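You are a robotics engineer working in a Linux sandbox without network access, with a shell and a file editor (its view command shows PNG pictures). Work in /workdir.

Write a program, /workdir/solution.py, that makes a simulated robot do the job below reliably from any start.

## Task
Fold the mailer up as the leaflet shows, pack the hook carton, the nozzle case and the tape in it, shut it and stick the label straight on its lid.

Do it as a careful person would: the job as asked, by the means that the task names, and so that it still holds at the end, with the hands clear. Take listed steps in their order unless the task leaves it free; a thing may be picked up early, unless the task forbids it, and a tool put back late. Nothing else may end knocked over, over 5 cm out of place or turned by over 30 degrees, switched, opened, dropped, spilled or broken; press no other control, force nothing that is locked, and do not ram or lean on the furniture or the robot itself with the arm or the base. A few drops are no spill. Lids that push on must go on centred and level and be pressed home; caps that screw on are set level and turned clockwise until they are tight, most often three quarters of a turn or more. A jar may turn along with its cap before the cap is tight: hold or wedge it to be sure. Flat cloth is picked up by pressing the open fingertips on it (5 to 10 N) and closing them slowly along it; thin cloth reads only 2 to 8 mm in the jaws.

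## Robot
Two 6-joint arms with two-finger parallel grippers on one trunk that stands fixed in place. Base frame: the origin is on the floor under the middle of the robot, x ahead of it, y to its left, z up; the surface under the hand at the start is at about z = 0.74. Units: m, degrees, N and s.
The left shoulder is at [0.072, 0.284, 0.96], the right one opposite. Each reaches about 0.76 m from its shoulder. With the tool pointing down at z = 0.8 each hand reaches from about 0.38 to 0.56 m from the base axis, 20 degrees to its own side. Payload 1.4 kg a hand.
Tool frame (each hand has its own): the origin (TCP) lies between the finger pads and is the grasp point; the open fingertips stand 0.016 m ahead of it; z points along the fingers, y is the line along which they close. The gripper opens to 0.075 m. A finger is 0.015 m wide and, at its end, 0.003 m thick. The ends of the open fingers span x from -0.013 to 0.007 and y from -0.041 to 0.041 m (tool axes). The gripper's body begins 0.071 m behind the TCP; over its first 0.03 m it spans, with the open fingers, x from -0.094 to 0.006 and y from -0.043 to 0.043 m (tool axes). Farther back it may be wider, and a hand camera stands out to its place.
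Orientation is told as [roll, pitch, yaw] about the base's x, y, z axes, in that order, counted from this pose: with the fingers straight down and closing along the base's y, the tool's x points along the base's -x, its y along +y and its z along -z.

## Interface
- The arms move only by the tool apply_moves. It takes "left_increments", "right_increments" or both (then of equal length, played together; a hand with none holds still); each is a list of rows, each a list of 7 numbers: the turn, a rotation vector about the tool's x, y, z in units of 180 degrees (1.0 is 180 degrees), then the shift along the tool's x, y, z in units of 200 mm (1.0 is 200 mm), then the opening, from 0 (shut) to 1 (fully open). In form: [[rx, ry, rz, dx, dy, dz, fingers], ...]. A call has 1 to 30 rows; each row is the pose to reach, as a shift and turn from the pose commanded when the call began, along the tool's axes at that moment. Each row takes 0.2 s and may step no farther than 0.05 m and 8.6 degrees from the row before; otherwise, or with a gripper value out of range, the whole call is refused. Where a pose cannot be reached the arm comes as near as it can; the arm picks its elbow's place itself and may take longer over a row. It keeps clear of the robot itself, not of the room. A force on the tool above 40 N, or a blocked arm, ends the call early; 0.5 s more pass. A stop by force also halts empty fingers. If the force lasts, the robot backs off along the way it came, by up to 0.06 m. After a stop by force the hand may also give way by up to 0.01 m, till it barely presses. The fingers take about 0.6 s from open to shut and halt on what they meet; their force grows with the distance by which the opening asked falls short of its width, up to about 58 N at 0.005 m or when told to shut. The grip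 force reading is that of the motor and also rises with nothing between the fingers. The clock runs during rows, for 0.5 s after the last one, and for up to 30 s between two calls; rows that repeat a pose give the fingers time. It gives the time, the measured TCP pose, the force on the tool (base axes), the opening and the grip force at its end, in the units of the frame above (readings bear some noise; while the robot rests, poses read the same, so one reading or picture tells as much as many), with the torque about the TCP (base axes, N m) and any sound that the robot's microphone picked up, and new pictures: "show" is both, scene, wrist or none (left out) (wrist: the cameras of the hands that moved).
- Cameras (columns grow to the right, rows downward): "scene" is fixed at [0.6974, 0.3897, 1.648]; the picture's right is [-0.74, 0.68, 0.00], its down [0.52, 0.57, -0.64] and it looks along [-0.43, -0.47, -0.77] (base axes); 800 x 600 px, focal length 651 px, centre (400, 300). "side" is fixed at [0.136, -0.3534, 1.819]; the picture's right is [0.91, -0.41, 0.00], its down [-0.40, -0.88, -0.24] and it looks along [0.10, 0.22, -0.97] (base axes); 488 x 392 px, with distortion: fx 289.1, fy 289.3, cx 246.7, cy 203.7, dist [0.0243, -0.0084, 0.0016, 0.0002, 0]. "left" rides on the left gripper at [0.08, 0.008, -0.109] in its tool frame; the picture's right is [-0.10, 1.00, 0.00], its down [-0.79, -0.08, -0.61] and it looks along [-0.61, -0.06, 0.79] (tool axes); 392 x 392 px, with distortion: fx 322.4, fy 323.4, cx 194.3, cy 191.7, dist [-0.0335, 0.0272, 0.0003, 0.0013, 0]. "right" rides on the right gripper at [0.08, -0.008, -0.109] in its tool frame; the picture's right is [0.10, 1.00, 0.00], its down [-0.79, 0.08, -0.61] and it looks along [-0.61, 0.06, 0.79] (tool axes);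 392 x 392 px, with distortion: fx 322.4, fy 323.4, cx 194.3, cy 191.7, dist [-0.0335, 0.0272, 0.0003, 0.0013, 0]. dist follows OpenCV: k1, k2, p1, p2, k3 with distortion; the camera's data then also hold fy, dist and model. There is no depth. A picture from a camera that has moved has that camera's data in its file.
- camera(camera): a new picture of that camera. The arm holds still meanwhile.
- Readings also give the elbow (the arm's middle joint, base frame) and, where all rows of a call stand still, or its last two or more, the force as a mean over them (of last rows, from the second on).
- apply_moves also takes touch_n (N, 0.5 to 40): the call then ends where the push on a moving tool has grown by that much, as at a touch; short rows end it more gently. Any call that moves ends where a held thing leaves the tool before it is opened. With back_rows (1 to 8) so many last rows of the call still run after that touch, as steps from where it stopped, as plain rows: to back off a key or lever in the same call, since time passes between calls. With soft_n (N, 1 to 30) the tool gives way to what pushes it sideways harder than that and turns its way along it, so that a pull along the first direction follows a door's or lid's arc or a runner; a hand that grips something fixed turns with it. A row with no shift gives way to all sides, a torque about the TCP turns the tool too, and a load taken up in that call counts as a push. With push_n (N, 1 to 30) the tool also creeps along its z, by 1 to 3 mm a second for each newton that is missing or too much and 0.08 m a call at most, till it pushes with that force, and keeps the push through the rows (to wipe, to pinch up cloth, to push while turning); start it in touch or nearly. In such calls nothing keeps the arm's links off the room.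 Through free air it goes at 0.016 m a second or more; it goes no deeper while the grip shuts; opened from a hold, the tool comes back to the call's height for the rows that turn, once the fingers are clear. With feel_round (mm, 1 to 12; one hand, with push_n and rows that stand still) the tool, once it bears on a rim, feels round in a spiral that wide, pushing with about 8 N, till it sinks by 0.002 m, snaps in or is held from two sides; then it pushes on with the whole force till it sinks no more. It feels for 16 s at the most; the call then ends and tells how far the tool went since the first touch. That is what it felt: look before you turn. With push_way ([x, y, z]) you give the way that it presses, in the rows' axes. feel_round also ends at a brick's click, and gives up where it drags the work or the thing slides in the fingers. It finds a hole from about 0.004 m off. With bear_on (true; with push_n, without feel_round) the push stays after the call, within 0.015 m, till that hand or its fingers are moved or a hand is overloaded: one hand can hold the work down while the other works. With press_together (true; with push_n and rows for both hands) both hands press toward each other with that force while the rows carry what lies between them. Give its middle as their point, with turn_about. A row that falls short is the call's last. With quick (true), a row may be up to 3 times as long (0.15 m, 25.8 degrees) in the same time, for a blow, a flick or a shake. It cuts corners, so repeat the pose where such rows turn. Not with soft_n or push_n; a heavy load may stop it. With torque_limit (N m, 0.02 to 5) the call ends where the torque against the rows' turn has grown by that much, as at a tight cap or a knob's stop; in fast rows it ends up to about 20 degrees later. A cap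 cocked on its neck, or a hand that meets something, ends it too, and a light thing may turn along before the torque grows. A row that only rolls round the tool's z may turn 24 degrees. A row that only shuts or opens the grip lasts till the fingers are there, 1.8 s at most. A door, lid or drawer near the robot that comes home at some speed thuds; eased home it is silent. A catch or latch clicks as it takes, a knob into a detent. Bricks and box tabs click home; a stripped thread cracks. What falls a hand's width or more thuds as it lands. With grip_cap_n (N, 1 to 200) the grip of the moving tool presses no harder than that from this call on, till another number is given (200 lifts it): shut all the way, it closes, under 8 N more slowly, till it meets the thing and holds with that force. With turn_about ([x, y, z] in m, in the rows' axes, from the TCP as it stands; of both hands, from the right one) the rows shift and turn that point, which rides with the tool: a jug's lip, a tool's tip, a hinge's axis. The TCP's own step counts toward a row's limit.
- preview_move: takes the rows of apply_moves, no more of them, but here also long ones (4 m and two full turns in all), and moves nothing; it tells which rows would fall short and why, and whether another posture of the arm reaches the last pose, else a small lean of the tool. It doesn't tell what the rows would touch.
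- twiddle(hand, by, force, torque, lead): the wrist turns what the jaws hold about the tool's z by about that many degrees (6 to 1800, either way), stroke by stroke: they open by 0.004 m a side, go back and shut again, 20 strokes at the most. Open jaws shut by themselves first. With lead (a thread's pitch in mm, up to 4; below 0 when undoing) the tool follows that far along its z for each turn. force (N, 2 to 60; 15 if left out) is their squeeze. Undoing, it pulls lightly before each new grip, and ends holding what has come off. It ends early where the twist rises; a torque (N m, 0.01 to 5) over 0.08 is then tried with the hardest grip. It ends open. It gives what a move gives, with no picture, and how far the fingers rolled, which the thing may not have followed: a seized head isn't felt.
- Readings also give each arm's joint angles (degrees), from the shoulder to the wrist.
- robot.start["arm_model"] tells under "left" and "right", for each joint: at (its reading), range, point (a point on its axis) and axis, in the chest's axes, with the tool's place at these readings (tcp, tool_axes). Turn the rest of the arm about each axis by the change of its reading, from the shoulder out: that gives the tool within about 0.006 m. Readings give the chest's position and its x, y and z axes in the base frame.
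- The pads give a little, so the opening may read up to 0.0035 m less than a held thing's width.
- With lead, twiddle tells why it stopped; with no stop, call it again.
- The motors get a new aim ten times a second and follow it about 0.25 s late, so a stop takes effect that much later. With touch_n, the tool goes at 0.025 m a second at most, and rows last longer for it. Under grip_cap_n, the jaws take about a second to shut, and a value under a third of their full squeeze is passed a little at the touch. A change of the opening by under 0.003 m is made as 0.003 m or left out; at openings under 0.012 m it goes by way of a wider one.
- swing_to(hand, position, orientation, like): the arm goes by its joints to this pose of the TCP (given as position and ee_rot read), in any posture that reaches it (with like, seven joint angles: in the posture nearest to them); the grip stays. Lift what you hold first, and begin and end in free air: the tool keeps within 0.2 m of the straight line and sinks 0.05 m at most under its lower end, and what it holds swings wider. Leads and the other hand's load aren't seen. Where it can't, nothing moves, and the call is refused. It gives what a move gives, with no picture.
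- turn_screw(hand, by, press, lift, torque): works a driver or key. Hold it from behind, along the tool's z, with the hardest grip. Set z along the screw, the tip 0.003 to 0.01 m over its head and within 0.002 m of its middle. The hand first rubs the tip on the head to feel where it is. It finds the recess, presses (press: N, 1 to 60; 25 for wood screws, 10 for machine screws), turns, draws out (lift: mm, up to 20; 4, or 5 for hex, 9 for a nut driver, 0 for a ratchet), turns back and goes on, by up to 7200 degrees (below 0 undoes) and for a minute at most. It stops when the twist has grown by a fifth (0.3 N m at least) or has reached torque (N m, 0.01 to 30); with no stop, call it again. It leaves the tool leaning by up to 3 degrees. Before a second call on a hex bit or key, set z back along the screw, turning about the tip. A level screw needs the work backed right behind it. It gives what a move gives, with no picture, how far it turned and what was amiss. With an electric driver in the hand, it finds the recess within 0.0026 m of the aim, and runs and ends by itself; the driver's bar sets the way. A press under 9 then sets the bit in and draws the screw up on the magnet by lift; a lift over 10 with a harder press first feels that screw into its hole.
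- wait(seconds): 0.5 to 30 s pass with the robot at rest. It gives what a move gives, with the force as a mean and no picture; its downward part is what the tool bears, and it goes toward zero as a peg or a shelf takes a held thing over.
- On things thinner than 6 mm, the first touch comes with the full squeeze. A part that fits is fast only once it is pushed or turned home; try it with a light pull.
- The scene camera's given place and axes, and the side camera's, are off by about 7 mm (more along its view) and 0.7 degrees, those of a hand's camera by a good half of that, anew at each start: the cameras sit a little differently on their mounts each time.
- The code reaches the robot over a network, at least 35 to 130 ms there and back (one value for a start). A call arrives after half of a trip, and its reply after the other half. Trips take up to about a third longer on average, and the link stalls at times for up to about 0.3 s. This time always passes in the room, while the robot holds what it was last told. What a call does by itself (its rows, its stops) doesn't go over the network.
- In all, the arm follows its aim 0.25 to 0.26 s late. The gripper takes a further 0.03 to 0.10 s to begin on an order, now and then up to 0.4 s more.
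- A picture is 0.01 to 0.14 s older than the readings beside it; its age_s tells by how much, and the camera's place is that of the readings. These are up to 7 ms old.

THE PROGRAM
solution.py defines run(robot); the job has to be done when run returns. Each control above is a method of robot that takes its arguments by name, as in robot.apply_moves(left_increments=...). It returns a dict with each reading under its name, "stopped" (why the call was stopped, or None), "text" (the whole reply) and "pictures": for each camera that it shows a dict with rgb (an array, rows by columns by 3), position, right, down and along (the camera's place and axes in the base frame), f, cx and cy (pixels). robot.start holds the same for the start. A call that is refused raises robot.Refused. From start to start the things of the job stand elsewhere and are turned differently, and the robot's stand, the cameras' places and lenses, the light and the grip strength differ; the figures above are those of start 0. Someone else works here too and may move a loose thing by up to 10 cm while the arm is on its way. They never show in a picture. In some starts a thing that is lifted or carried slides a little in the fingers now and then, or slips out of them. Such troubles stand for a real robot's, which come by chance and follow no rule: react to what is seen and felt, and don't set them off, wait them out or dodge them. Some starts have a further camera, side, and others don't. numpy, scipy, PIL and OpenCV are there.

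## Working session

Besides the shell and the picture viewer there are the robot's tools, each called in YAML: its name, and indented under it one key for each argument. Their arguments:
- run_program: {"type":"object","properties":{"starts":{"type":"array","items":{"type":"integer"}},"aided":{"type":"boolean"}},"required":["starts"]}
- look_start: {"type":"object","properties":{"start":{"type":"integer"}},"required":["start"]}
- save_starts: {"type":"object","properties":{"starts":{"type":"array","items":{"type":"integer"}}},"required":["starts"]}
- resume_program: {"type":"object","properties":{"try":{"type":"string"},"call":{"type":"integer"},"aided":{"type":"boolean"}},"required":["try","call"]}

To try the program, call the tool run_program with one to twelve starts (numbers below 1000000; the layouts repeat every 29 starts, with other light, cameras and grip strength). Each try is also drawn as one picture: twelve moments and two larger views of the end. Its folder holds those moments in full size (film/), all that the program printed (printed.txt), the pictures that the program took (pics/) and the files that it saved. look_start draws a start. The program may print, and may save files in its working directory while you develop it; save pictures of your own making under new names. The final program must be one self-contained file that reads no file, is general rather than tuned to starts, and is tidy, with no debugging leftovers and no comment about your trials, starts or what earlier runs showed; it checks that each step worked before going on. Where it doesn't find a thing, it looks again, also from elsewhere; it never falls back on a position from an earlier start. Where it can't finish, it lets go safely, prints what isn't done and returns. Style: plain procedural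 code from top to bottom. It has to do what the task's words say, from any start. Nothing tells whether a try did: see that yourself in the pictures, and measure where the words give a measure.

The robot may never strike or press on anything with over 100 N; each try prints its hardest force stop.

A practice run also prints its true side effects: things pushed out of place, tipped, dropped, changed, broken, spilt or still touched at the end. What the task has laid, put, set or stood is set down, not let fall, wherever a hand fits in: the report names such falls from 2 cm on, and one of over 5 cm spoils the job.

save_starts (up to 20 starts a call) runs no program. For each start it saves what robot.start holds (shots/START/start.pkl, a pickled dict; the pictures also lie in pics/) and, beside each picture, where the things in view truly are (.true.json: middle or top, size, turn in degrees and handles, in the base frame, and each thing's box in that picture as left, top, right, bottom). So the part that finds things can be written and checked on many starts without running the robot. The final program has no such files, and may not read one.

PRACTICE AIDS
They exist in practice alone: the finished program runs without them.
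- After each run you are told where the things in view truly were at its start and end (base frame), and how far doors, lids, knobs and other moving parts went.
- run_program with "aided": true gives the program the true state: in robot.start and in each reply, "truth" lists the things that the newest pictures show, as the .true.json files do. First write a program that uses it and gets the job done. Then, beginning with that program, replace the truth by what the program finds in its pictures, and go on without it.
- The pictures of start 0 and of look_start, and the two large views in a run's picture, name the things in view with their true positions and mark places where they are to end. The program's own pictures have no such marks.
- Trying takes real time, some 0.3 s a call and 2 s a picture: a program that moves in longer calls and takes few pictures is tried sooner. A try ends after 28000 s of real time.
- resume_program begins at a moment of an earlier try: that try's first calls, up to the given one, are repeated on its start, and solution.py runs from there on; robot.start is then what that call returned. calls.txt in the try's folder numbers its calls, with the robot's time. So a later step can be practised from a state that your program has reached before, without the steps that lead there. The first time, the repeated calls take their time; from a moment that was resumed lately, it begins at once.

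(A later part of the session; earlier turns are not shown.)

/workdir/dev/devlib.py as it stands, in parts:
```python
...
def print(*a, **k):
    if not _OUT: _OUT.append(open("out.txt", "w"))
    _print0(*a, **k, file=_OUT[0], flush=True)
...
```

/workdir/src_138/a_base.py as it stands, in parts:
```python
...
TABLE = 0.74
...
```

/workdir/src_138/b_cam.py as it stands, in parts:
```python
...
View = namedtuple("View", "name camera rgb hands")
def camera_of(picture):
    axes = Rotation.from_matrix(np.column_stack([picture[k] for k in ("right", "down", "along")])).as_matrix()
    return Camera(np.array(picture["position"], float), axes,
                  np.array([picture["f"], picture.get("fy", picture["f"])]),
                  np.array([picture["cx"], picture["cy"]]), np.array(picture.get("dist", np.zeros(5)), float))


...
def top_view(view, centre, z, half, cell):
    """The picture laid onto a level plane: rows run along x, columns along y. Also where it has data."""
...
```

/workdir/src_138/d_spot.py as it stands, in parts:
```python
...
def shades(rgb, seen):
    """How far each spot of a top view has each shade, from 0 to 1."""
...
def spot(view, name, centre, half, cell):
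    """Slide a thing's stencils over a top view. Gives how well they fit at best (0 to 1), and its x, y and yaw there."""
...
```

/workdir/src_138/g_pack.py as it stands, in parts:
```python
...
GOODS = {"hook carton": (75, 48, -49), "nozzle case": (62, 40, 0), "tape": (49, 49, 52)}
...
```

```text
truly, at the end (base frame, m): label middle [0.438, -0.079, 0.806], turned -107.0 degrees; label feeder middle [0.42, 0.352, 0.777], turned -116.0 degrees; order tray middle [0.383, -0.327, 0.746], turned -106.0 degrees; mailer right wall top middle [0.415, -0.149, 0.807], turned to 83.8 degrees (shut 90.0, open 0.0); mailer right outer wall middle [0.414, -0.152, 0.774], turned to 89.6 degrees (shut 90.0, open 0.0); mailer right inner wall middle [0.416, -0.145, 0.775], turned to 95.6 degrees (shut 90.0, open 0.0); mailer right lid wing middle [0.418, -0.142, 0.78], turned to 89.1 degrees (shut 90.0, open 0.0); mailer lid middle [0.441, -0.063, 0.804], turned to 91.5 degrees (shut 90.0, open 0.0); mailer front wall middle [0.389, -0.047, 0.774], turned to 89.3 degrees (shut 90.0, open 0.0); mailer tuck flap middle [0.392, -0.048, 0.773], turned to 88.1 degrees (shut 90.0, open 0.0); mailer back wall middle [0.492, -0.078, 0.774], turned to 91.0 degrees (shut 90.0, open 0.0); mailer left wall top middle [0.467, 0.024, 0.807], turned to 81.0 degrees (shut 90.0, open 0.0); mailer left outer wall middle [0.468, 0.027, 0.774], turned to 89.6 degrees (shut 90.0, open 0.0); mailer left lid wing middle [0.466, 0.016, 0.78], turned to 89.1 degrees (shut 90.0, open 0.0)
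truly, parts that move: mailer left outer wall turns from 90 (shut) to 0 (open) degrees: -0 at the start, -0 to 91.6 on the way, 89.6 at the end; mailer front wall turns from 90 (shut) to 0 (open) degrees: 0 at the start, -0.1 to 111.6 on the way, 89.3 at the end; mailer left front ear turns from 90 (shut) to 0 (open) degrees: -0 at the start, -0 to 139.2 on the way, 89.5 at the end; mailer left wall top turns from 90 (shut) to 0 (open) degrees: 0 at the start, 0 to 99.1 on the way, 81 at the end; mailer left back ear turns from 90 (shut) to 0 (open) degrees: 0 at the start, -0.1 to 137.9 on the way, 89.5 at the end; mailer back wall turns from 90 (shut) to 0 (open) degrees: -0 at the start, -0 to 138.8 on the way, 91 at the end; mailer left inner wall turns from 90 (shut) to 0 (open) degrees: 0 at the start, 0 to 111.6 on the way, 98.3 at the end; mailer right front ear turns from 90 (shut) to 0 (open) degrees: -0 at the start, -0 to 139 on the way, 89.5 at the end
The mailer is folded, packed, shut and labelled.

start 152: the program ran to its end; ended at 49 s after 59 calls; force stops 0; side effects: none; picture: runs/139_start152/film.png
truly, at the start (base frame, m): mailer middle [0.407, -0.069, 0.741], turned -59.0 degrees; hook carton middle [0.518, -0.391, 0.752], turned 102.0 degrees; mailer inside top [0.411, -0.067, 0.743], turned -59.0 degrees; nozzle case middle [0.597, -0.38, 0.752], turned 92.0 degrees; tape middle [0.676, -0.368, 0.752], turned -82.0 degrees; label middle [0.419, 0.359, 0.815], turned -86.0 degrees; mailer left wall top middle [0.323, 0.069, 0.741], turned to 0.0 degrees (shut 90.0, open 0.0); mailer left front ear middle [0.275, -0.016, 0.741], turned to -0.0 degrees (shut 90.0, open 0.0); mailer left inner wall middle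 [0.304, 0.099, 0.741], turned to 0.0 degrees (shut 90.0, open 0.0); mailer left outer wall middle [0.342, 0.039, 0.741], turned to -0.0 degrees (shut 90.0, open 0.0); mailer left back ear middle [0.421, 0.073, 0.741], turned to 0.0 degrees (shut 90.0, open 0.0); mailer front wall middle [0.334, -0.114, 0.741], turned to 0.0 degrees (shut 90.0, open 0.0); mailer back wall middle [0.481, -0.024, 0.741], turned to -0.0 degrees (shut 90.0, open 0.0); mailer left lid wing middle [0.498, 0.111, 0.741], turned to 0.0 degrees (shut 90.0, open 0.0); mailer lid middle [0.554, 0.02, 0.741], turned to -0.0 degrees (shut 90.0, open 0.0); mailer right front ear middle [0.394, -0.21, 0.741], turned to -0.0 degrees (shut 90.0, open 0.0)
truly, at the end (base frame, m): mailer middle [0.407, -0.069, 0.741], turned -59.0 degrees; hook carton middle [0.518, -0.391, 0.752], turned 102.0 degrees; mailer inside top [0.411, -0.067, 0.743], turned -59.0 degrees; nozzle case middle [0.597, -0.38, 0.752], turned 92.0 degrees; tape middle [0.676, -0.368, 0.752], turned -82.0 degrees; label middle [0.419, 0.359, 0.815], turned -86.0 degrees; label feeder middle [0.457, 0.362, 0.777], turned -86.0 degrees; mailer right front ear middle [0.394, -0.21, 0.741], turned to -0.0 degrees (shut 90.0, open 0.0); mailer right inner wall middle [0.51, -0.237, 0.741], turned to 0.0 degrees (shut 90.0, open 0.0); mailer right wall top middle [0.492, -0.207, 0.741], turned to 0.0 degrees (shut 90.0, open 0.0); mailer front wall middle [0.334, -0.114, 0.741], turned to 0.0 degrees (shut 90.0, open 0.0); mailer right outer wall middle [0.473, -0.176, 0.741], turned to -0.0 degrees (shut 90.0, open 0.0); mailer left inner wall middle [0.304, 0.099, 0.741], turned to 0.0 degrees (shut 90.0, open 0.0); order tray middle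 [0.597, -0.38, 0.746], turned 98.0 degrees; mailer left wall top middle [0.323, 0.069, 0.741], turned to 0.0 degrees (shut 90.0, open 0.0); mailer left back ear middle [0.421, 0.073, 0.741], turned to 0.0 degrees (shut 90.0, open 0.0)
truly, parts that move: mailer left wall top turns from 90 (shut) to 0 (open) degrees: 0 at the start, 0 to 0 on the way, 0 at the end; mailer left front ear turns from 90 (shut) to 0 (open) degrees: -0 at the start, -0 to -0 on the way, -0 at the end; mailer left inner wall turns from 90 (shut) to 0 (open) degrees: 0 at the start, 0 to 0 on the way, 0 at the end; mailer left outer wall turns from 90 (shut) to 0 (open) degrees: -0 at the start, -0 to -0 on the way, -0 at the end; mailer left back ear turns from 90 (shut) to 0 (open) degrees: 0 at the start, 0 to 0 on the way, 0 at the end; mailer front wall turns from 90 (shut) to 0 (open) degrees: 0 at the start, 0 to 0 on the way, 0 at the end; mailer back wall turns from 90 (shut) to 0 (open) degrees: -0 at the start, -0 to -0 on the way, -0 at the end; mailer left lid wing turns from 90 (shut) to 0 (open) degrees: 0 at the start, 0 to 0 on the way, 0 at the end
Stopped: the tape is not found. Not done: finding the mailer, raising the front and back wall, folding the ears in, locking the side walls, packing, folding the flap and the wings, shutting the lid, labelling.

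start 153: the program ran to its end; ended at 553 s after 401 calls; force stops 0; side effects: none; picture: runs/139_start153/film.png
truly, at the start (base frame, m): mailer middle [0.373, -0.129, 0.741], turned -108.0 degrees; hook carton middle [0.55, -0.492, 0.752], turned -124.0 degrees; mailer inside top [0.377, -0.13, 0.743], turned -108.0 degrees; nozzle case middle [0.487, -0.443, 0.752], turned -134.0 degrees; tape middle [0.424, -0.394, 0.752], turned 52.0 degrees; label middle [0.407, 0.303, 0.815], turned -76.0 degrees; mailer left front ear middle [0.326, 0.005, 0.741], turned to -0.0 degrees (shut 90.0, open 0.0); mailer front wall middle [0.291, -0.103, 0.741], turned to 0.0 degrees (shut 90.0, open 0.0); mailer left outer wall middle [0.411, -0.009, 0.741], turned to -0.0 degrees (shut 90.0, open 0.0); mailer left wall top middle [0.422, 0.025, 0.741], turned to 0.0 degrees (shut 90.0, open 0.0); mailer left inner wall middle [0.432, 0.059, 0.741], turned to 0.0 degrees (shut 90.0, open 0.0); mailer right front ear middle [0.257, -0.212, 0.741], turned to -0.0 degrees (shut 90.0, open 0.0); mailer left back ear middle [0.488, -0.046, 0.741], turned to 0.0 degrees (shut 90.0, open 0.0); mailer back wall middle [0.455, -0.155, 0.741], turned to -0.0 degrees (shut 90.0, open 0.0); mailer right outer wall middle [0.335, -0.249, 0.741], turned to -0.0 degrees (shut 90.0, open 0.0); mailer right wall top middle [0.324, -0.283, 0.741], turned to 0.0 degrees (shut 90.0, open 0.0)
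truly, at the end (base frame, m): mailer middle [0.401, -0.122, 0.741], turned -90.0 degrees; hook carton middle [0.55, -0.492, 0.752], turned -124.0 degrees; mailer inside top [0.405, -0.122, 0.743], turned -90.0 degrees; nozzle case middle [0.487, -0.443, 0.752], turned -134.0 degrees; tape middle [0.424, -0.394, 0.752], turned 52.0 degrees; label middle [0.407, 0.303, 0.815], turned -76.0 degrees; mailer right inner wall middle [0.402, -0.3, 0.8], turned to 2.2 degrees (shut 90.0, open 0.0); mailer right wall top middle [0.402, -0.274, 0.776], turned to 10.5 degrees (shut 90.0, open 0.0); label feeder middle [0.444, 0.312, 0.777], turned -76.0 degrees; mailer right front ear middle [0.356, -0.218, 0.779], turned to 75.5 degrees (shut 90.0, open 0.0); mailer right outer wall middle [0.401, -0.243, 0.758], turned to 30.1 degrees (shut 90.0, open 0.0); mailer right back ear middle [0.449, -0.22, 0.779], turned to 69.1 degrees (shut 90.0, open 0.0); mailer right lid wing middle [0.514, -0.226, 0.843], turned to -15.8 degrees (shut 90.0, open 0.0); order tray middle [0.487, -0.443, 0.746], turned -128.0 degrees; mailer front wall middle [0.334, -0.122, 0.771], turned to 66.5 degrees (shut 90.0, open 0.0); mailer lid middle [0.507, -0.121, 0.846], turned to -1.0 degrees (shut 90.0, open 0.0)
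truly, parts that move: mailer left front ear turns from 90 (shut) to 0 (open) degrees: -0 at the start, -0 to 152.9 on the way, 88.1 at the end; mailer front wall turns from 90 (shut) to 0 (open) degrees: 0 at the start, -0.2 to 115.7 on the way, 66.5 at the end; mailer left outer wall turns from 90 (shut) to 0 (open) degrees: -0 at the start, -0 to 92.1 on the way, 43 at the end; mailer left wall top turns from 90 (shut) to 0 (open) degrees: 0 at the start, 0 to 22 on the way, 7.1 at the end; mailer left inner wall turns from 90 (shut) to 0 (open) degrees: 0 at the start, 0 to 14.8 on the way, 2.2 at the end; mailer right front ear turns from 90 (shut) to 0 (open) degrees: -0 at the start, -0 to 133.1 on the way, 75.5 at the end; mailer left back ear turns from 90 (shut) to 0 (open) degrees: 0 at the start, 0 to 135.4 on the way, 94.1 at the end; mailer back wall turns from 90 (shut) to 0 (open) degrees: -0 at the start, -0.1 to 138.6 on the way, 63.7 at the end
Stopped: the mailer is not seen as it should be. Not done: locking the side walls, packing, folding the flap and the wings, shutting the lid, labelling.

start 154: the program ran to its end; ended at 916 s after 655 calls; force stops 0; side effects: none; picture: runs/139_start154/film.png
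truly, at the start (base frame, m): mailer middle [0.456, -0.051, 0.741], turned -86.0 degrees; hook carton middle [0.54, -0.325, 0.752], turned 17.0 degrees; mailer inside top [0.46, -0.05, 0.743], turned -86.0 degrees; nozzle case middle [0.559, -0.403, 0.752], turned 7.0 degrees; tape middle [0.578, -0.481, 0.752], turned -167.0 degrees; label middle [0.523, 0.37, 0.815], turned -92.0 degrees; mailer left front ear middle [0.363, 0.056, 0.741], turned to -0.0 degrees (shut 90.0, open 0.0); mailer front wall middle [0.37, -0.057, 0.741], turned to 0.0 degrees (shut 90.0, open 0.0); mailer left outer wall middle [0.447, 0.075, 0.741], turned to -0.0 degrees (shut 90.0, open 0.0); mailer left wall top middle [0.444, 0.111, 0.741], turned to 0.0 degrees (shut 90.0, open 0.0); mailer left inner wall middle [0.441, 0.146, 0.741], turned to 0.0 degrees (shut 90.0, open 0.0); mailer right front ear middle [0.38, -0.171, 0.741], turned to -0.0 degrees (shut 90.0, open 0.0); mailer left back ear middle [0.532, 0.069, 0.741], turned to 0.0 degrees (shut 90.0, open 0.0); mailer back wall middle [0.543, -0.044, 0.741], turned to -0.0 degrees (shut 90.0, open 0.0); mailer right outer wall middle [0.466, -0.176, 0.741], turned to -0.0 degrees (shut 90.0, open 0.0); mailer right wall top middle [0.469, -0.212, 0.741], turned to 0.0 degrees (shut 90.0, open 0.0)
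truly, at the end (base frame, m): label middle [0.417, -0.041, 0.806], turned -105.0 degrees; mailer right wall top middle [0.399, -0.112, 0.807], turned to 80.8 degrees (shut 90.0, open 0.0); label feeder middle [0.561, 0.369, 0.777], turned -92.0 degrees; mailer right outer wall middle [0.398, -0.115, 0.774], turned to 89.6 degrees (shut 90.0, open 0.0); mailer right inner wall middle [0.4, -0.108, 0.776], turned to 98.5 degrees (shut 90.0, open 0.0); mailer right lid wing middle [0.402, -0.105, 0.78], turned to 89.1 degrees (shut 90.0, open 0.0); order tray middle [0.559, -0.403, 0.746], turned 13.0 degrees; mailer left wall top middle [0.445, 0.063, 0.807], turned to 80.9 degrees (shut 90.0, open 0.0); mailer left outer wall middle [0.446, 0.066, 0.774], turned to 89.6 degrees (shut 90.0, open 0.0); mailer lid middle [0.422, -0.025, 0.804], turned to 91.4 degrees (shut 90.0, open 0.0); mailer left lid wing middle [0.444, 0.055, 0.78], turned to 89.1 degrees (shut 90.0, open 0.0); mailer front wall middle [0.369, -0.011, 0.774], turned to 89.3 degrees (shut 90.0, open 0.0)
truly, parts that move: mailer left front ear turns from 90 (shut) to 0 (open) degrees: -0 at the start, -0 to 138.9 on the way, 89.5 at the end; mailer front wall turns from 90 (shut) to 0 (open) degrees: 0 at the start, -0.5 to 113.6 on the way, 89.3 at the end; mailer left outer wall turns from 90 (shut) to 0 (open) degrees: -0 at the start, -0 to 91.4 on the way, 89.6 at the end; mailer left wall top turns from 90 (shut) to 0 (open) degrees: 0 at the start, 0 to 98.7 on the way, 80.9 at the end; mailer left inner wall turns from 90 (shut) to 0 (open) degrees: 0 at the start, 0 to 111.5 on the way, 98.4 at the end; mailer right front ear turns from 90 (shut) to 0 (open) degrees: -0 at the start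, -0 to 140.5 on the way, 89.5 at the end; mailer left back ear turns from 90 (shut) to 0 (open) degrees: 0 at the start, 0 to 132.7 on the way, 89.5 at the end; mailer back wall turns from 90 (shut) to 0 (open) degrees: -0 at the start, -0.1 to 138.2 on the way, 91.1 at the end
The mailer is folded, packed, shut and labelled.

start 157: the program ran to its end; ended at 1026 s after 818 calls; force stops 0; side effects: none; picture: runs/139_start157/film.png
truly, at the start (base frame, m): mailer middle [0.263, -0.085, 0.741], turned -113.0 degrees; hook carton middle [0.274, -0.362, 0.752], turned -14.0 degrees; mailer inside top [0.267, -0.086, 0.743], turned -113.0 degrees; nozzle case middle [0.249, -0.437, 0.752], turned -24.0 degrees; tape middle [0.224, -0.513, 0.752], turned 162.0 degrees; label middle [0.334, 0.301, 0.815], turned -65.0 degrees; mailer left outer wall middle [0.313, 0.031, 0.741], turned to -0.0 degrees (shut 90.0, open 0.0); mailer front wall middle [0.184, -0.05, 0.741], turned to 0.0 degrees (shut 90.0, open 0.0); mailer left front ear middle [0.23, 0.054, 0.741], turned to -0.0 degrees (shut 90.0, open 0.0); mailer left wall top middle [0.328, 0.064, 0.741], turned to 0.0 degrees (shut 90.0, open 0.0); mailer back wall middle [0.343, -0.119, 0.741], turned to -0.0 degrees (shut 90.0, open 0.0); mailer left back ear middle [0.386, -0.014, 0.741], turned to 0.0 degrees (shut 90.0, open 0.0); mailer left inner wall middle [0.342, 0.096, 0.741], turned to 0.0 degrees (shut 90.0, open 0.0); order tray middle [0.249, -0.437, 0.746], turned -18.0 degrees; mailer right outer wall middle [0.213, -0.2, 0.741], turned to -0.0 degrees (shut 90.0, open 0.0); mailer right front ear middle [0.14, -0.155, 0.741], turned to -0.0 degrees (shut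 90.0, open 0.0)
truly, at the end (base frame, m): label middle [0.42, -0.082, 0.806], turned -105.0 degrees; label feeder middle [0.368, 0.316, 0.777], turned -65.0 degrees; order tray middle [0.249, -0.437, 0.746], turned -19.0 degrees; mailer right wall top middle [0.399, -0.152, 0.807], turned to 82.0 degrees (shut 90.0, open 0.0); mailer right outer wall middle [0.398, -0.155, 0.774], turned to 89.6 degrees (shut 90.0, open 0.0); mailer right inner wall middle [0.4, -0.148, 0.775], turned to 97.3 degrees (shut 90.0, open 0.0); mailer right lid wing middle [0.403, -0.145, 0.78], turned to 89.1 degrees (shut 90.0, open 0.0); mailer lid middle [0.424, -0.065, 0.804], turned to 91.5 degrees (shut 90.0, open 0.0); mailer front wall middle [0.371, -0.05, 0.774], turned to 89.3 degrees (shut 90.0, open 0.0); mailer back wall middle [0.475, -0.079, 0.774], turned to 91.1 degrees (shut 90.0, open 0.0); mailer left wall top middle [0.448, 0.022, 0.807], turned to 80.7 degrees (shut 90.0, open 0.0); mailer left outer wall middle [0.448, 0.025, 0.774], turned to 89.6 degrees (shut 90.0, open 0.0); mailer left lid wing middle [0.447, 0.014, 0.78], turned to 89.1 degrees (shut 90.0, open 0.0)
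truly, parts that move: mailer left outer wall turns from 90 (shut) to 0 (open) degrees: -0 at the start, -0 to 93.6 on the way, 89.6 at the end; mailer front wall turns from 90 (shut) to 0 (open) degrees: 0 at the start, -0.2 to 113.5 on the way, 89.3 at the end; mailer left front ear turns from 90 (shut) to 0 (open) degrees: -0 at the start, -0 to 141.8 on the way, 89.5 at the end; mailer left wall top turns from 90 (shut) to 0 (open) degrees: 0 at the start, 0 to 99.4 on the way, 80.7 at the end; mailer back wall turns from 90 (shut) to 0 (open) degrees: -0 at the start, -0 to 139.4 on the way, 91.1 at the end; mailer left back ear turns from 90 (shut) to 0 (open) degrees: 0 at the start, 0 to 138 on the way, 89.5 at the end; mailer left inner wall turns from 90 (shut) to 0 (open) degrees: 0 at the start, 0 to 106.8 on the way, 98.6 at the end; mailer right outer wall turns from 90 (shut) to 0 (open) degrees: -0 at the start, -0 to 90.8 on the way, 89.6 at the end
The mailer is folded, packed, shut and labelled.

start 166: the program ran to its end; ended at 869 s after 637 calls; force stops 0; side effects: none; picture: runs/139_start166/film.png
truly, at the start (base frame, m): mailer middle [0.261, -0.104, 0.741], turned -90.0 degrees; hook carton middle [0.291, -0.421, 0.752], turned 118.0 degrees; mailer inside top [0.265, -0.104, 0.743], turned -90.0 degrees; nozzle case middle [0.364, -0.388, 0.752], turned 108.0 degrees; tape middle [0.437, -0.356, 0.752], turned -66.0 degrees; label middle [0.331, 0.307, 0.815], turned -122.0 degrees; order tray middle [0.364, -0.388, 0.746], turned 114.0 degrees; mailer right inner wall middle [0.262, -0.301, 0.741], turned to 0.0 degrees (shut 90.0, open 0.0); mailer left outer wall middle [0.26, 0.022, 0.741], turned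 to -0.0 degrees (shut 90.0, open 0.0); mailer right wall top middle [0.262, -0.265, 0.741], turned to 0.0 degrees (shut 90.0, open 0.0); mailer back wall middle [0.348, -0.103, 0.741], turned to -0.0 degrees (shut 90.0, open 0.0); mailer left back ear middle [0.345, 0.011, 0.741], turned to 0.0 degrees (shut 90.0, open 0.0); mailer front wall middle [0.175, -0.104, 0.741], turned to 0.0 degrees (shut 90.0, open 0.0); mailer left front ear middle [0.175, 0.01, 0.741], turned to -0.0 degrees (shut 90.0, open 0.0); mailer left wall top middle [0.26, 0.058, 0.741], turned to 0.0 degrees (shut 90.0, open 0.0); mailer right outer wall middle [0.261, -0.23, 0.741], turned to -0.0 degrees (shut 90.0, open 0.0)
truly, at the end (base frame, m): label middle [0.414, -0.093, 0.806], turned -106.0 degrees; label feeder middle [0.363, 0.287, 0.777], turned -123.0 degrees; order tray middle [0.364, -0.388, 0.746], turned 114.0 degrees; mailer right wall top middle [0.395, -0.165, 0.807], turned to 82.4 degrees (shut 90.0, open 0.0); mailer right outer wall middle [0.394, -0.168, 0.774], turned to 89.6 degrees (shut 90.0, open 0.0); mailer right inner wall middle [0.396, -0.161, 0.775], turned to 97.0 degrees (shut 90.0, open 0.0); mailer right lid wing middle [0.398, -0.158, 0.78], turned to 89.1 degrees (shut 90.0, open 0.0); mailer lid middle [0.42, -0.078, 0.804], turned to 91.5 degrees (shut 90.0, open 0.0); mailer front wall middle [0.367, -0.063, 0.774], turned to 89.3 degrees (shut 90.0, open 0.0); mailer tuck flap middle [0.37, -0.064, 0.773], turned to 88.1 degrees (shut 90.0, open 0.0); mailer back wall middle [0.471, -0.092, 0.774], turned to 91.1 degrees (shut 90.0, open 0.0); mailer left wall top middle [0.444, 0.009, 0.807], turned to 80.9 degrees (shut 90.0, open 0.0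); mailer left outer wall middle [0.445, 0.012, 0.774], turned to 89.6 degrees (shut 90.0, open 0.0)
truly, parts that move: mailer right inner wall turns from 90 (shut) to 0 (open) degrees: 0 at the start, -0.1 to 103.3 on the way, 97 at the end; mailer left outer wall turns from 90 (shut) to 0 (open) degrees: -0 at the start, -0 to 90.4 on the way, 89.6 at the end; mailer right wall top turns from 90 (shut) to 0 (open) degrees: 0 at the start, -0.1 to 99 on the way, 82.4 at the end; mailer back wall turns from 90 (shut) to 0 (open) degrees: -0 at the start, -0 to 138.9 on the way, 91.1 at the end; mailer left back ear turns from 90 (shut) to 0 (open) degrees: 0 at the start, -1.4 to 132.7 on the way, 89.5 at the end; mailer front wall turns from 90 (shut) to 0 (open) degrees: 0 at the start, -0.1 to 113.8 on the way, 89.3 at the end; mailer left front ear turns from 90 (shut) to 0 (open) degrees: -0 at the start, -0.2 to 138.4 on the way, 89.5 at the end; mailer left wall top turns from 90 (shut) to 0 (open) degrees: 0 at the start, -0.1 to 99.2 on the way, 80.9 at the end
The mailer is folded, packed, shut and labelled.
```

```bash
cd /workdir; ls runs/139_start152 runs/139_start152/pics | head -60; cat runs/139_start152/printed.txt; cat dev/pics.py; cat dev/show.py; cat dev/load.py
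```

```text
runs/139_start152:
calls.txt
film
film.png
pics
printed.txt
solution.py

runs/139_start152/pics:
000_left.json
000_left.png
000_right.json
000_right.png
000_scene.json
000_scene.png
000_side.json
000_side.png
002_scene.json
002_scene.png
003_side.json
003_side.png
005_right.json
005_right.png
006_scene.json
006_scene.png
007_side.json
007_side.png
011_right.json
011_right.png
012_scene.json
012_scene.png
013_side.json
013_side.png
016_right.json
016_right.png
017_scene.json
017_scene.png
018_side.json
018_side.png
020_right.json
020_right.png
021_scene.json
021_scene.png
022_side.json
022_side.png
024_right.json
024_right.png
025_scene.json
025_scene.png
026_side.json
026_side.png
028_right.json
028_right.png
029_scene.json
029_scene.png
030_side.json
030_side.png
032_right.json
032_right.png
033_scene.json
Stopped: the tape is not found. Not done: finding the mailer, raising the front and back wall, folding the ears in, locking the side walls, packing, folding the flap and the wings, shutting the lid, labelling.
import sys, cv2, numpy as np, glob
run = glob.glob(f"/workdir/runs/{sys.argv[1]}*")[0]; ims = []; H = int(sys.argv[3]) if len(sys.argv) > 3 else 400; cols = int(sys.argv[4]) if len(sys.argv) > 4 else 4
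for k in sys.argv[2].split(","):
    f = glob.glob(f"{run}/pics/{int(k):03d}_*.png")[0]; im = cv2.imread(f)
    if "scene" in f: im = im[50:550, 150:650]
    elif "side" in f: im = im[30:310, 100:380]
    else: im = im[::-1, ::-1]
    im = np.ascontiguousarray(cv2.resize(im, (H, H), interpolation=cv2.INTER_CUBIC)); cv2.putText(im, f.split("/")[-1], (3, 14), 0, 0.5, (0, 0, 255), 1); ims.append(im)
while len(ims) % cols and len(ims) > cols: ims.append(ims[0] * 0)
cv2.imwrite("/workdir/v/a.png", np.vstack([np.hstack(ims[i:i + cols]) for i in range(0, len(ims), cols)]))
import sys, pickle, cv2, numpy as np, glob
run = (glob.glob(f"/workdir/runs/{sys.argv[1]}") + sorted(glob.glob(f"/workdir/runs/{sys.argv[1]}_*")))[0]
L = pickle.load(open(run + "/log.pkl", "rb"))
if len(sys.argv) == 2:
    print([(i, e["tag"], e["name"]) for i, e in enumerate(L)]); sys.exit()
idx = eval("list(" + sys.argv[2] + ")") if sys.argv[2] != "all" else range(len(L))
size = int(sys.argv[3]) if len(sys.argv) > 3 else 392
cols = int(sys.argv[4]) if len(sys.argv) > 4 else 4
sys.path.insert(0, "/workdir/dev"); exec(open("/workdir/dev/load.py").read())
ims = []
for i in idx:
    e = L[i]; im = e["rgb"][..., ::-1]
    if e["name"] in ("scene", "side"):
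        cam = Camera(*e["cam"]); c = np.array([e["pose"][0] + 0.02, e["pose"][1], 0.8]); q = project(cam, c)
        r = cam.focal[0] * 0.22 / np.linalg.norm(c - cam.p)
        M = np.array([[size / 2 / r, 0, size / 2 - q[0] * size / 2 / r], [0, size / 2 / r, size / 2 - q[1] * size / 2 / r]])
        im = cv2.warpAffine(im, M, (size, size), flags=cv2.INTER_CUBIC)
    else: im = cv2.resize(im[::-1, ::-1], (size, size), interpolation=cv2.INTER_CUBIC)
    im = np.ascontiguousarray(im); cv2.putText(im, f"{i % len(L)} {e['tag']} {e['name']}", (3, 14), 0, 0.5, (0, 0, 255), 1); ims.append(im)
while len(ims) % cols and len(ims) > cols: ims.append(ims[0] * 0)
cv2.imwrite("/workdir/v/a.png", np.vstack([np.hstack(ims[i:i + cols]) for i in range(0, len(ims), cols)]))
import glob
exec("".join(open(f).read() for f in sorted(glob.glob("/workdir/src/*.py"))))
import pickle, json, sys, time
np.set_printoptions(precision=1, suppress=True, linewidth=200)
def start_of(st): return pickle.load(open(f"/workdir/shots/{st}/start.pkl", "rb"))
def truth_of(st):
    T = {}
    for f in glob.glob(f"/workdir/shots/{st}/pics/*.true.json"):
        for t in json.load(open(f))["things"]: T[t["name"]] = t
    return T
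```

View /workdir/runs/139_start152/film.png

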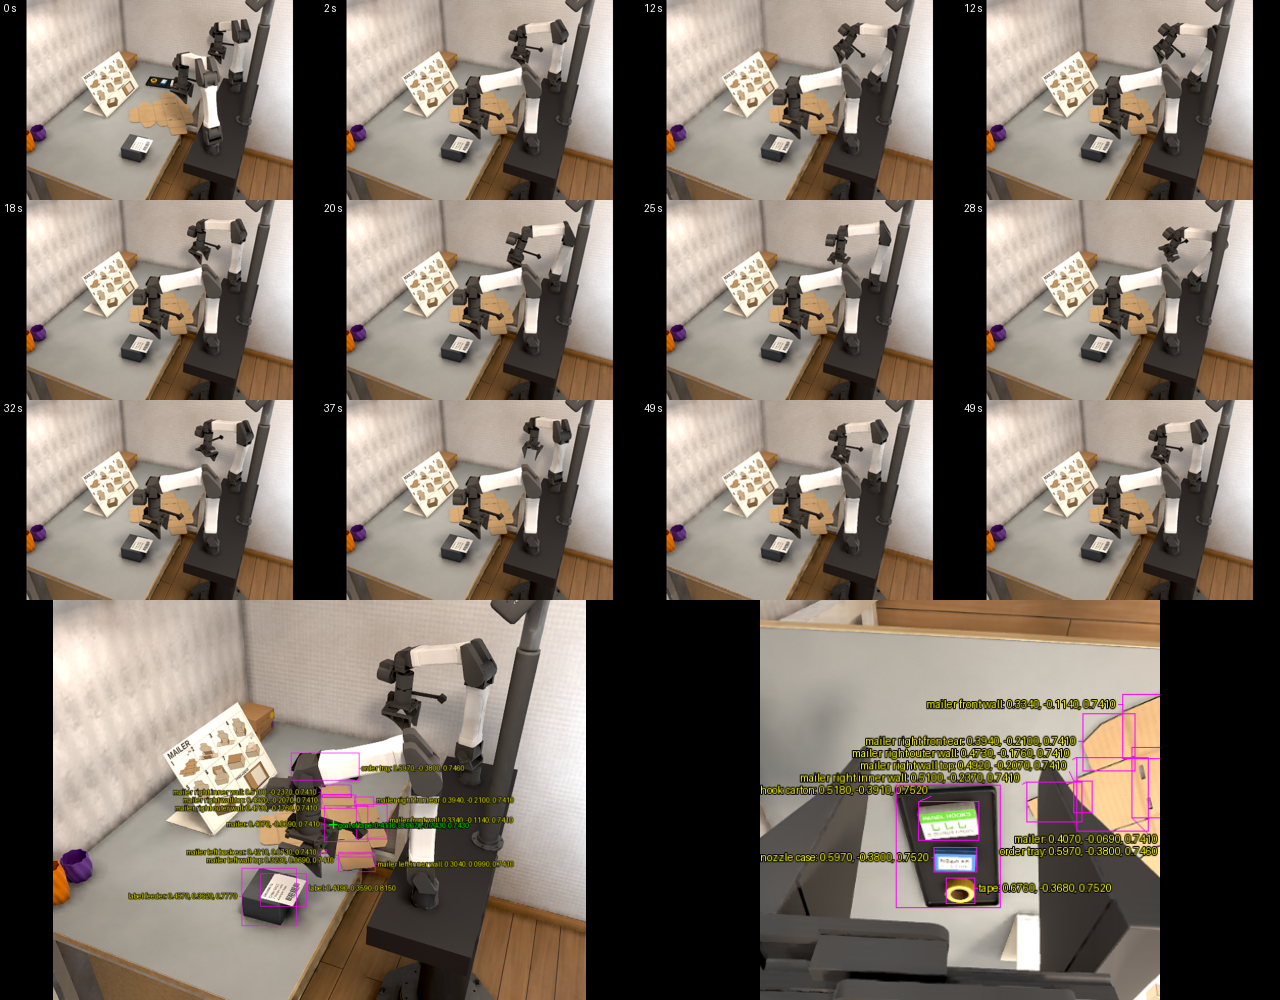

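```bash
cd /workdir && cat runs/139_start152/calls.txt | cut -c1-160 | head -20; cat runs/139_start152/pics/005_right.json; python3 dev/pics.py 139_start152 3,5,11,16,20,24,28,32 320 4
```

```text
1 2.2 s apply_moves
2 2.2 s camera
3 2.3 s camera
4 5.8 s apply_moves
5 5.8 s camera
6 5.9 s camera
7 5.9 s camera
8 9.8 s apply_moves
9 12.0 s apply_moves
10 12.0 s camera
11 12.1 s camera
12 12.1 s camera
13 14.7 s apply_moves
14 16.1 s apply_moves
15 16.2 s camera
16 16.2 s camera
17 16.3 s camera
18 17.7 s apply_moves
19 17.8 s camera
20 17.8 s camera
{"position": [0.1854, -0.3427, 1.0647], "right": [0.1747, 0.9838, -0.0386], "down": [0.4589, -0.0467, 0.8873], "along": [0.8711, -0.1727, -0.4597], "f": 322.4, "cx": 194.3, "cy": 191.7, "fy": 323.4, "dist": [-0.0335, 0.0272, 0.0003, 0.0013, 0], "model": "radial", "age_s": 0.127}
```

View /workdir/v/a.png

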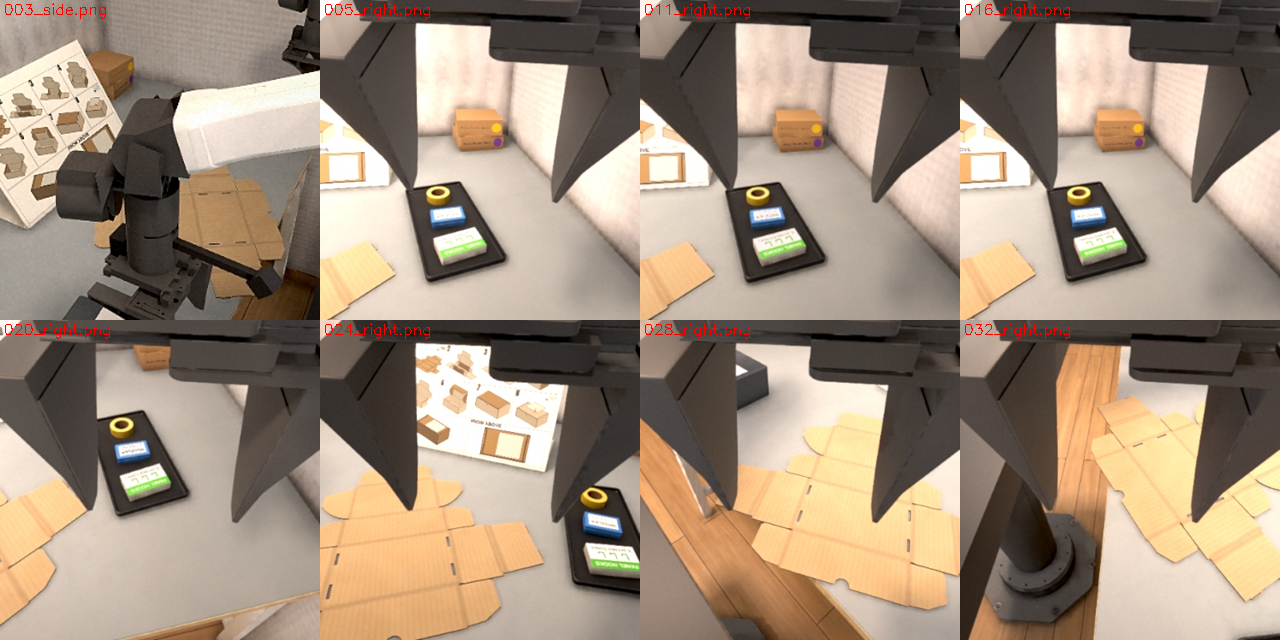

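```bash
cd /workdir && cat > dev/t51.py <<'EOF'
exec(open("/workdir/dev/load.py").read())
def pic(f):
    d = json.load(open(f[:-4] + ".json")); d["rgb"] = cv2.imread(f)[..., ::-1].copy(); return d
ims = []
for n in (5, 11, 16, 20, 24):
    f = glob.glob(f"/workdir/runs/139_start152/pics/{n:03d}_*.png")[0]; d = pic(f)
    view = View("right", camera_of(d), d["rgb"], {})
    out = [spot(view, name, np.array([0.58, -0.27]), 0.42, 0.003) for name in GOODS]
    print(n, [("%.2f" % s, p * [1000, 1000, 1]) for s, p in out])
    top, seen = top_view(view, out[2][1][:2], TABLE + 0.02, 0.06, 0.001)
    y = shades(top, seen)["yellow"]
    ims.append(np.vstack([cv2.resize(np.uint8(top[..., ::-1]), (242, 242)), cv2.resize(np.uint8(np.dstack([y] * 3) * 255), (242, 242))]))
    print(np.int32(top[60, 36:48:2]).tolist(), np.int32(top[30:50:3, 60]).tolist())
cv2.imwrite("/workdir/v/a.png", np.hstack(ims))
EOF
python3 dev/t51.py
```

```text
5 [('0.83', array([ 499., -375.,  105.])), ('0.71', array([ 571., -360.,   95.])), ('0.24', array([ 634., -345.,    0.]))]
[[151, 134, 71], [228, 213, 124], [255, 251, 151], [255, 255, 154], [255, 255, 155], [253, 244, 152]] [[145, 105, 29], [153, 107, 19], [159, 111, 18], [166, 118, 23], [170, 124, 26], [190, 151, 49], [235, 216, 109]]
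11 [('0.84', array([ 499., -375.,  105.])), ('0.72', array([ 571., -360.,   95.])), ('0.25', array([ 634., -345.,    0.]))]
[[135, 116, 60], [218, 200, 113], [251, 239, 133], [255, 246, 136], [254, 238, 135], [226, 196, 111]] [[130, 92, 15], [135, 94, 12], [141, 99, 13], [143, 101, 13], [155, 117, 23], [202, 173, 70], [249, 228, 121]]
16 [('0.85', array([ 499., -378.,  105.])), ('0.73', array([ 571., -363.,   95.])), ('0.28', array([ 634., -345.,    0.]))]
[[208, 194, 109], [251, 247, 136], [255, 254, 134], [254, 248, 134], [240, 216, 118], [201, 166, 89]] [[144, 102, 19], [148, 104, 14], [154, 109, 17], [157, 112, 20], [162, 121, 28], [199, 170, 71], [247, 233, 129]]
20 [('0.90', array([ 502., -372.,  105.])), ('0.79', array([ 574., -357.,   90.])), ('0.32', array([ 643., -342.,    0.]))]
[[145, 127, 68], [233, 218, 124], [255, 251, 138], [255, 252, 136], [254, 237, 132], [226, 194, 112]] [[129, 93, 17], [135, 95, 10], [144, 102, 14], [147, 106, 15], [173, 140, 45], [247, 225, 121], [252, 245, 142]]
24 [('0.83', array([ 508., -384.,  105.])), ('0.80', array([ 580., -366.,   95.])), ('0.59', array([ 649., -351.,    0.]))]
[[114, 91, 36], [223, 193, 85], [255, 231, 90], [255, 230, 84], [252, 215, 93], [205, 156, 70]] [[123, 87, 0], [131, 93, 0], [140, 100, 3], [193, 152, 36], [245, 212, 81], [255, 226, 100], [206, 171, 77]]
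```

View /workdir/v/a.png

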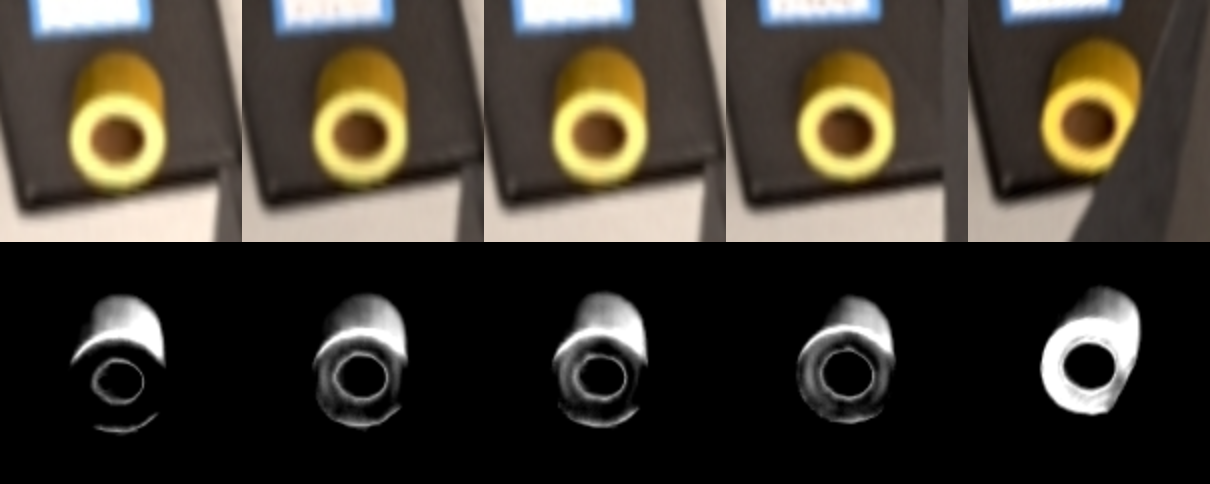

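```bash
cd /workdir && tail -75 runs/139_start153/calls.txt | awk '{printf "%s:%s:%s ", $1, $2, substr($4,1,3)}'; echo; ls runs/139_start153/pics/*.png | tail -22 | xargs -n1 basename | tr '\n' ' '
```

```text
327:439.8:app 328:440.6:app 329:442.0:app 330:443.0:app 331:443.9:app 332:446.1:app 333:446.2:cam 334:446.3:cam 335:446.3:cam 336:446.4:cam 337:453.9:app 338:457.7:app 339:458.5:app 340:459.2:app 341:462.8:wai 342:465.2:app 343:466.4:app 344:469.6:app 345:469.6:cam 346:469.7:cam 347:469.8:cam 348:469.9:cam 349:476.0:app 350:480.4:app 351:481.1:app 352:481.9:app 353:485.5:wai 354:487.9:app 355:489.1:app 356:491.3:app 357:491.3:cam 358:491.4:cam 359:491.5:cam 360:491.5:cam 361:498.4:app 362:499.6:app 363:500.8:app 364:501.6:app 365:502.4:app 366:503.2:app 367:504.9:app 368:506.5:app 369:509.3:app 370:512.1:app 371:515.1:app 372:515.1:cam 373:515.2:cam 374:515.3:cam 375:515.4:cam 376:520.9:app 377:522.3:app 378:522.4:cam 379:522.4:cam 380:522.5:cam 381:522.6:cam 382:528.1:app 383:528.2:cam 384:528.3:cam 385:528.4:cam 386:528.4:cam 387:533.6:app 388:533.7:cam 389:533.8:cam 390:533.8:cam 391:533.9:cam 392:539.0:app 393:540.2:app 394:541.2:app 395:542.0:app 396:544.9:app 397:545.7:app 398:547.1:app 399:548.1:app 400:549.1:app 401:552.8:app 
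379_left.png 380_right.png 389_scene.png 390_side.png 391_left.png 392_right.png 404_scene.png 405_side.png 406_left.png 407_right.png 410_scene.png 411_side.png 412_left.png 413_right.png 415_scene.png 416_side.png 417_left.png 418_right.png 420_scene.png 421_side.png 422_left.png 423_right.png 
```

View /workdir/runs/139_start153/film.png

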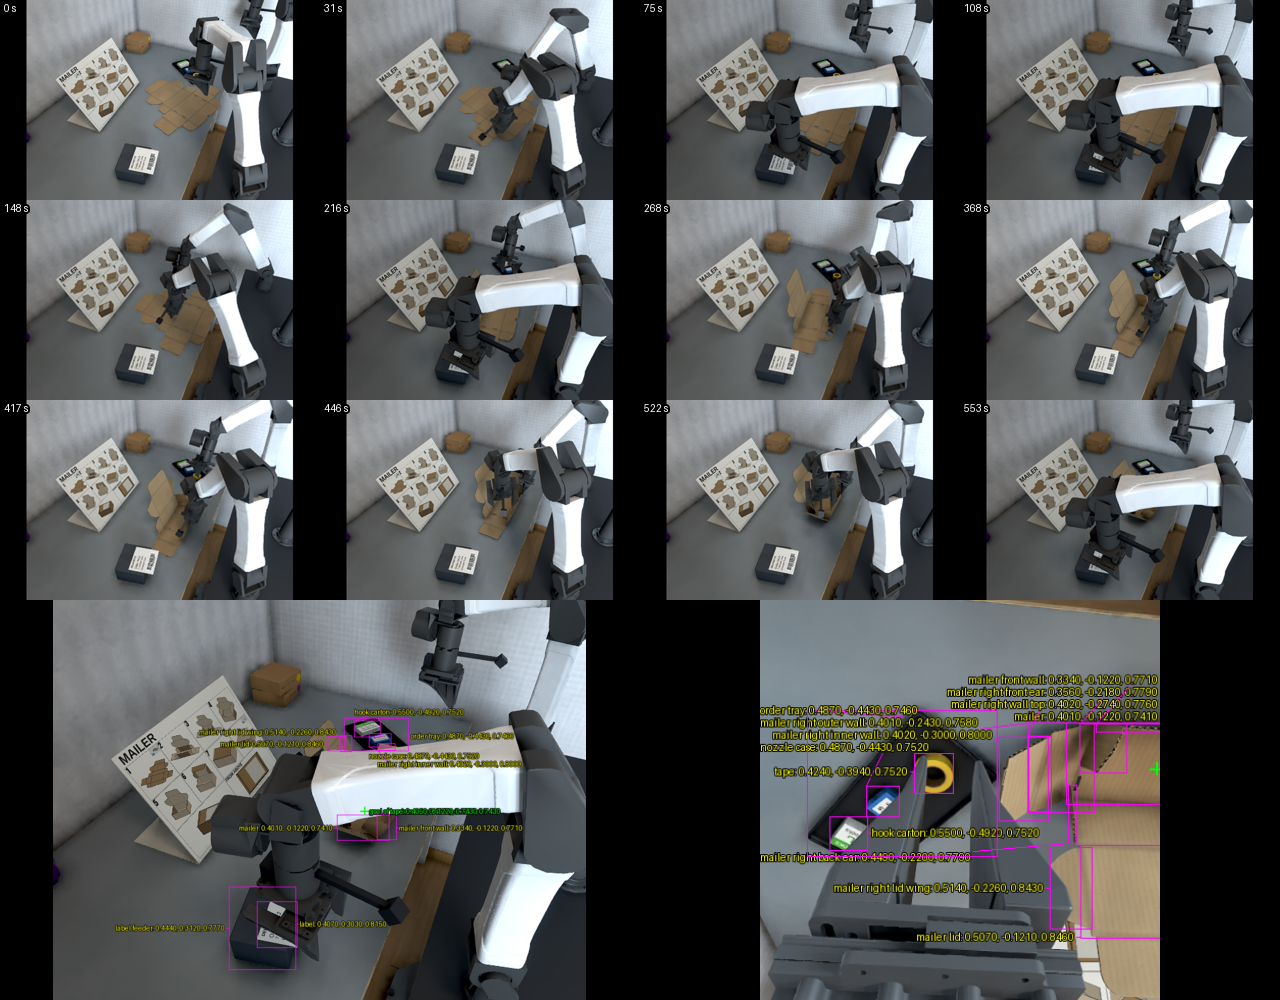

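```bash
cd /workdir && python3 dev/pics.py 139_start153 404,405,406,407,410,411,412,413 320 4
```

```text
(no output)
```

View /workdir/v/a.png

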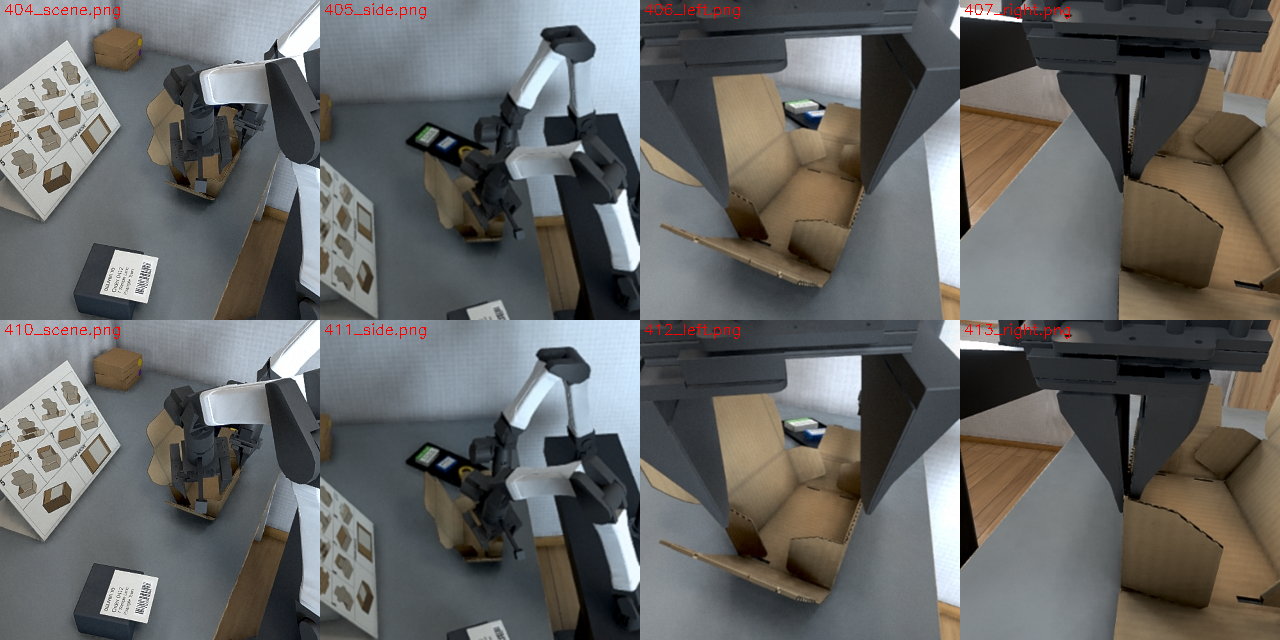

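```bash
cd /workdir && ls runs/139_start145/pics/*.png | tail -36 | xargs -n1 basename | tr '\n' ' '; tail -130 runs/139_start145/calls.txt | awk '{printf "%s:%s:%s ", $1, int($2), substr($4,1,1)}'
```

```text
634_scene.png 635_side.png 636_left.png 637_right.png 646_scene.png 647_side.png 648_left.png 649_right.png 656_scene.png 657_side.png 658_left.png 659_right.png 670_scene.png 671_side.png 672_left.png 673_right.png 705_scene.png 706_side.png 707_left.png 708_right.png 710_scene.png 711_side.png 712_left.png 713_right.png 731_scene.png 732_side.png 733_left.png 734_right.png 736_scene.png 737_side.png 738_left.png 739_right.png 757_scene.png 758_side.png 759_left.png 760_right.png 603:799:a 604:801:a 605:803:a 606:804:a 607:806:a 608:806:c 609:806:c 610:806:c 611:806:c 612:811:a 613:812:a 614:814:a 615:816:a 616:818:a 617:821:a 618:821:c 619:821:c 620:822:c 621:822:c 622:826:a 623:827:a 624:828:a 625:829:a 626:830:a 627:831:a 628:832:a 629:833:a 630:834:a 631:836:a 632:836:c 633:836:c 634:836:c 635:836:c 636:841:a 637:842:a 638:845:a 639:846:a 640:847:a 641:848:a 642:849:a 643:851:a 644:852:a 645:853:a 646:854:a 647:855:a 648:857:a 649:858:a 650:859:a 651:860:a 652:861:a 653:861:a 654:862:a 655:863:a 656:864:a 657:864:a 658:865:a 659:866:a 660:867:a 661:867:a 662:868:a 663:871:w 664:874:a 665:876:a 666:878:a 667:878:c 668:878:c 669:879:c 670:879:c 671:885:a 672:885:c 673:885:c 674:886:c 675:886:c 676:890:a 677:892:a 678:893:a 679:894:a 680:895:a 681:896:a 682:897:a 683:898:a 684:899:a 685:900:a 686:902:a 687:903:a 688:905:a 689:908:w 690:909:a 691:911:a 692:913:a 693:913:c 694:913:c 695:913:c 696:913:c 697:917:a 698:917:c 699:918:c 700:918:c 701:918:c 702:922:a 703:924:a 704:926:a 705:927:a 706:928:a 707:928:a 708:929:a 709:930:a 710:931:a 711:932:a 712:933:a 713:935:a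 714:937:a 715:939:w 716:941:a 717:943:a 718:945:a 719:945:c 720:945:c 721:945:c 722:945:c 723:947:a 724:948:a 725:949:a 726:950:a 727:951:a 728:952:a 729:953:a 730:954:a 731:955:a 732:957:a 
```

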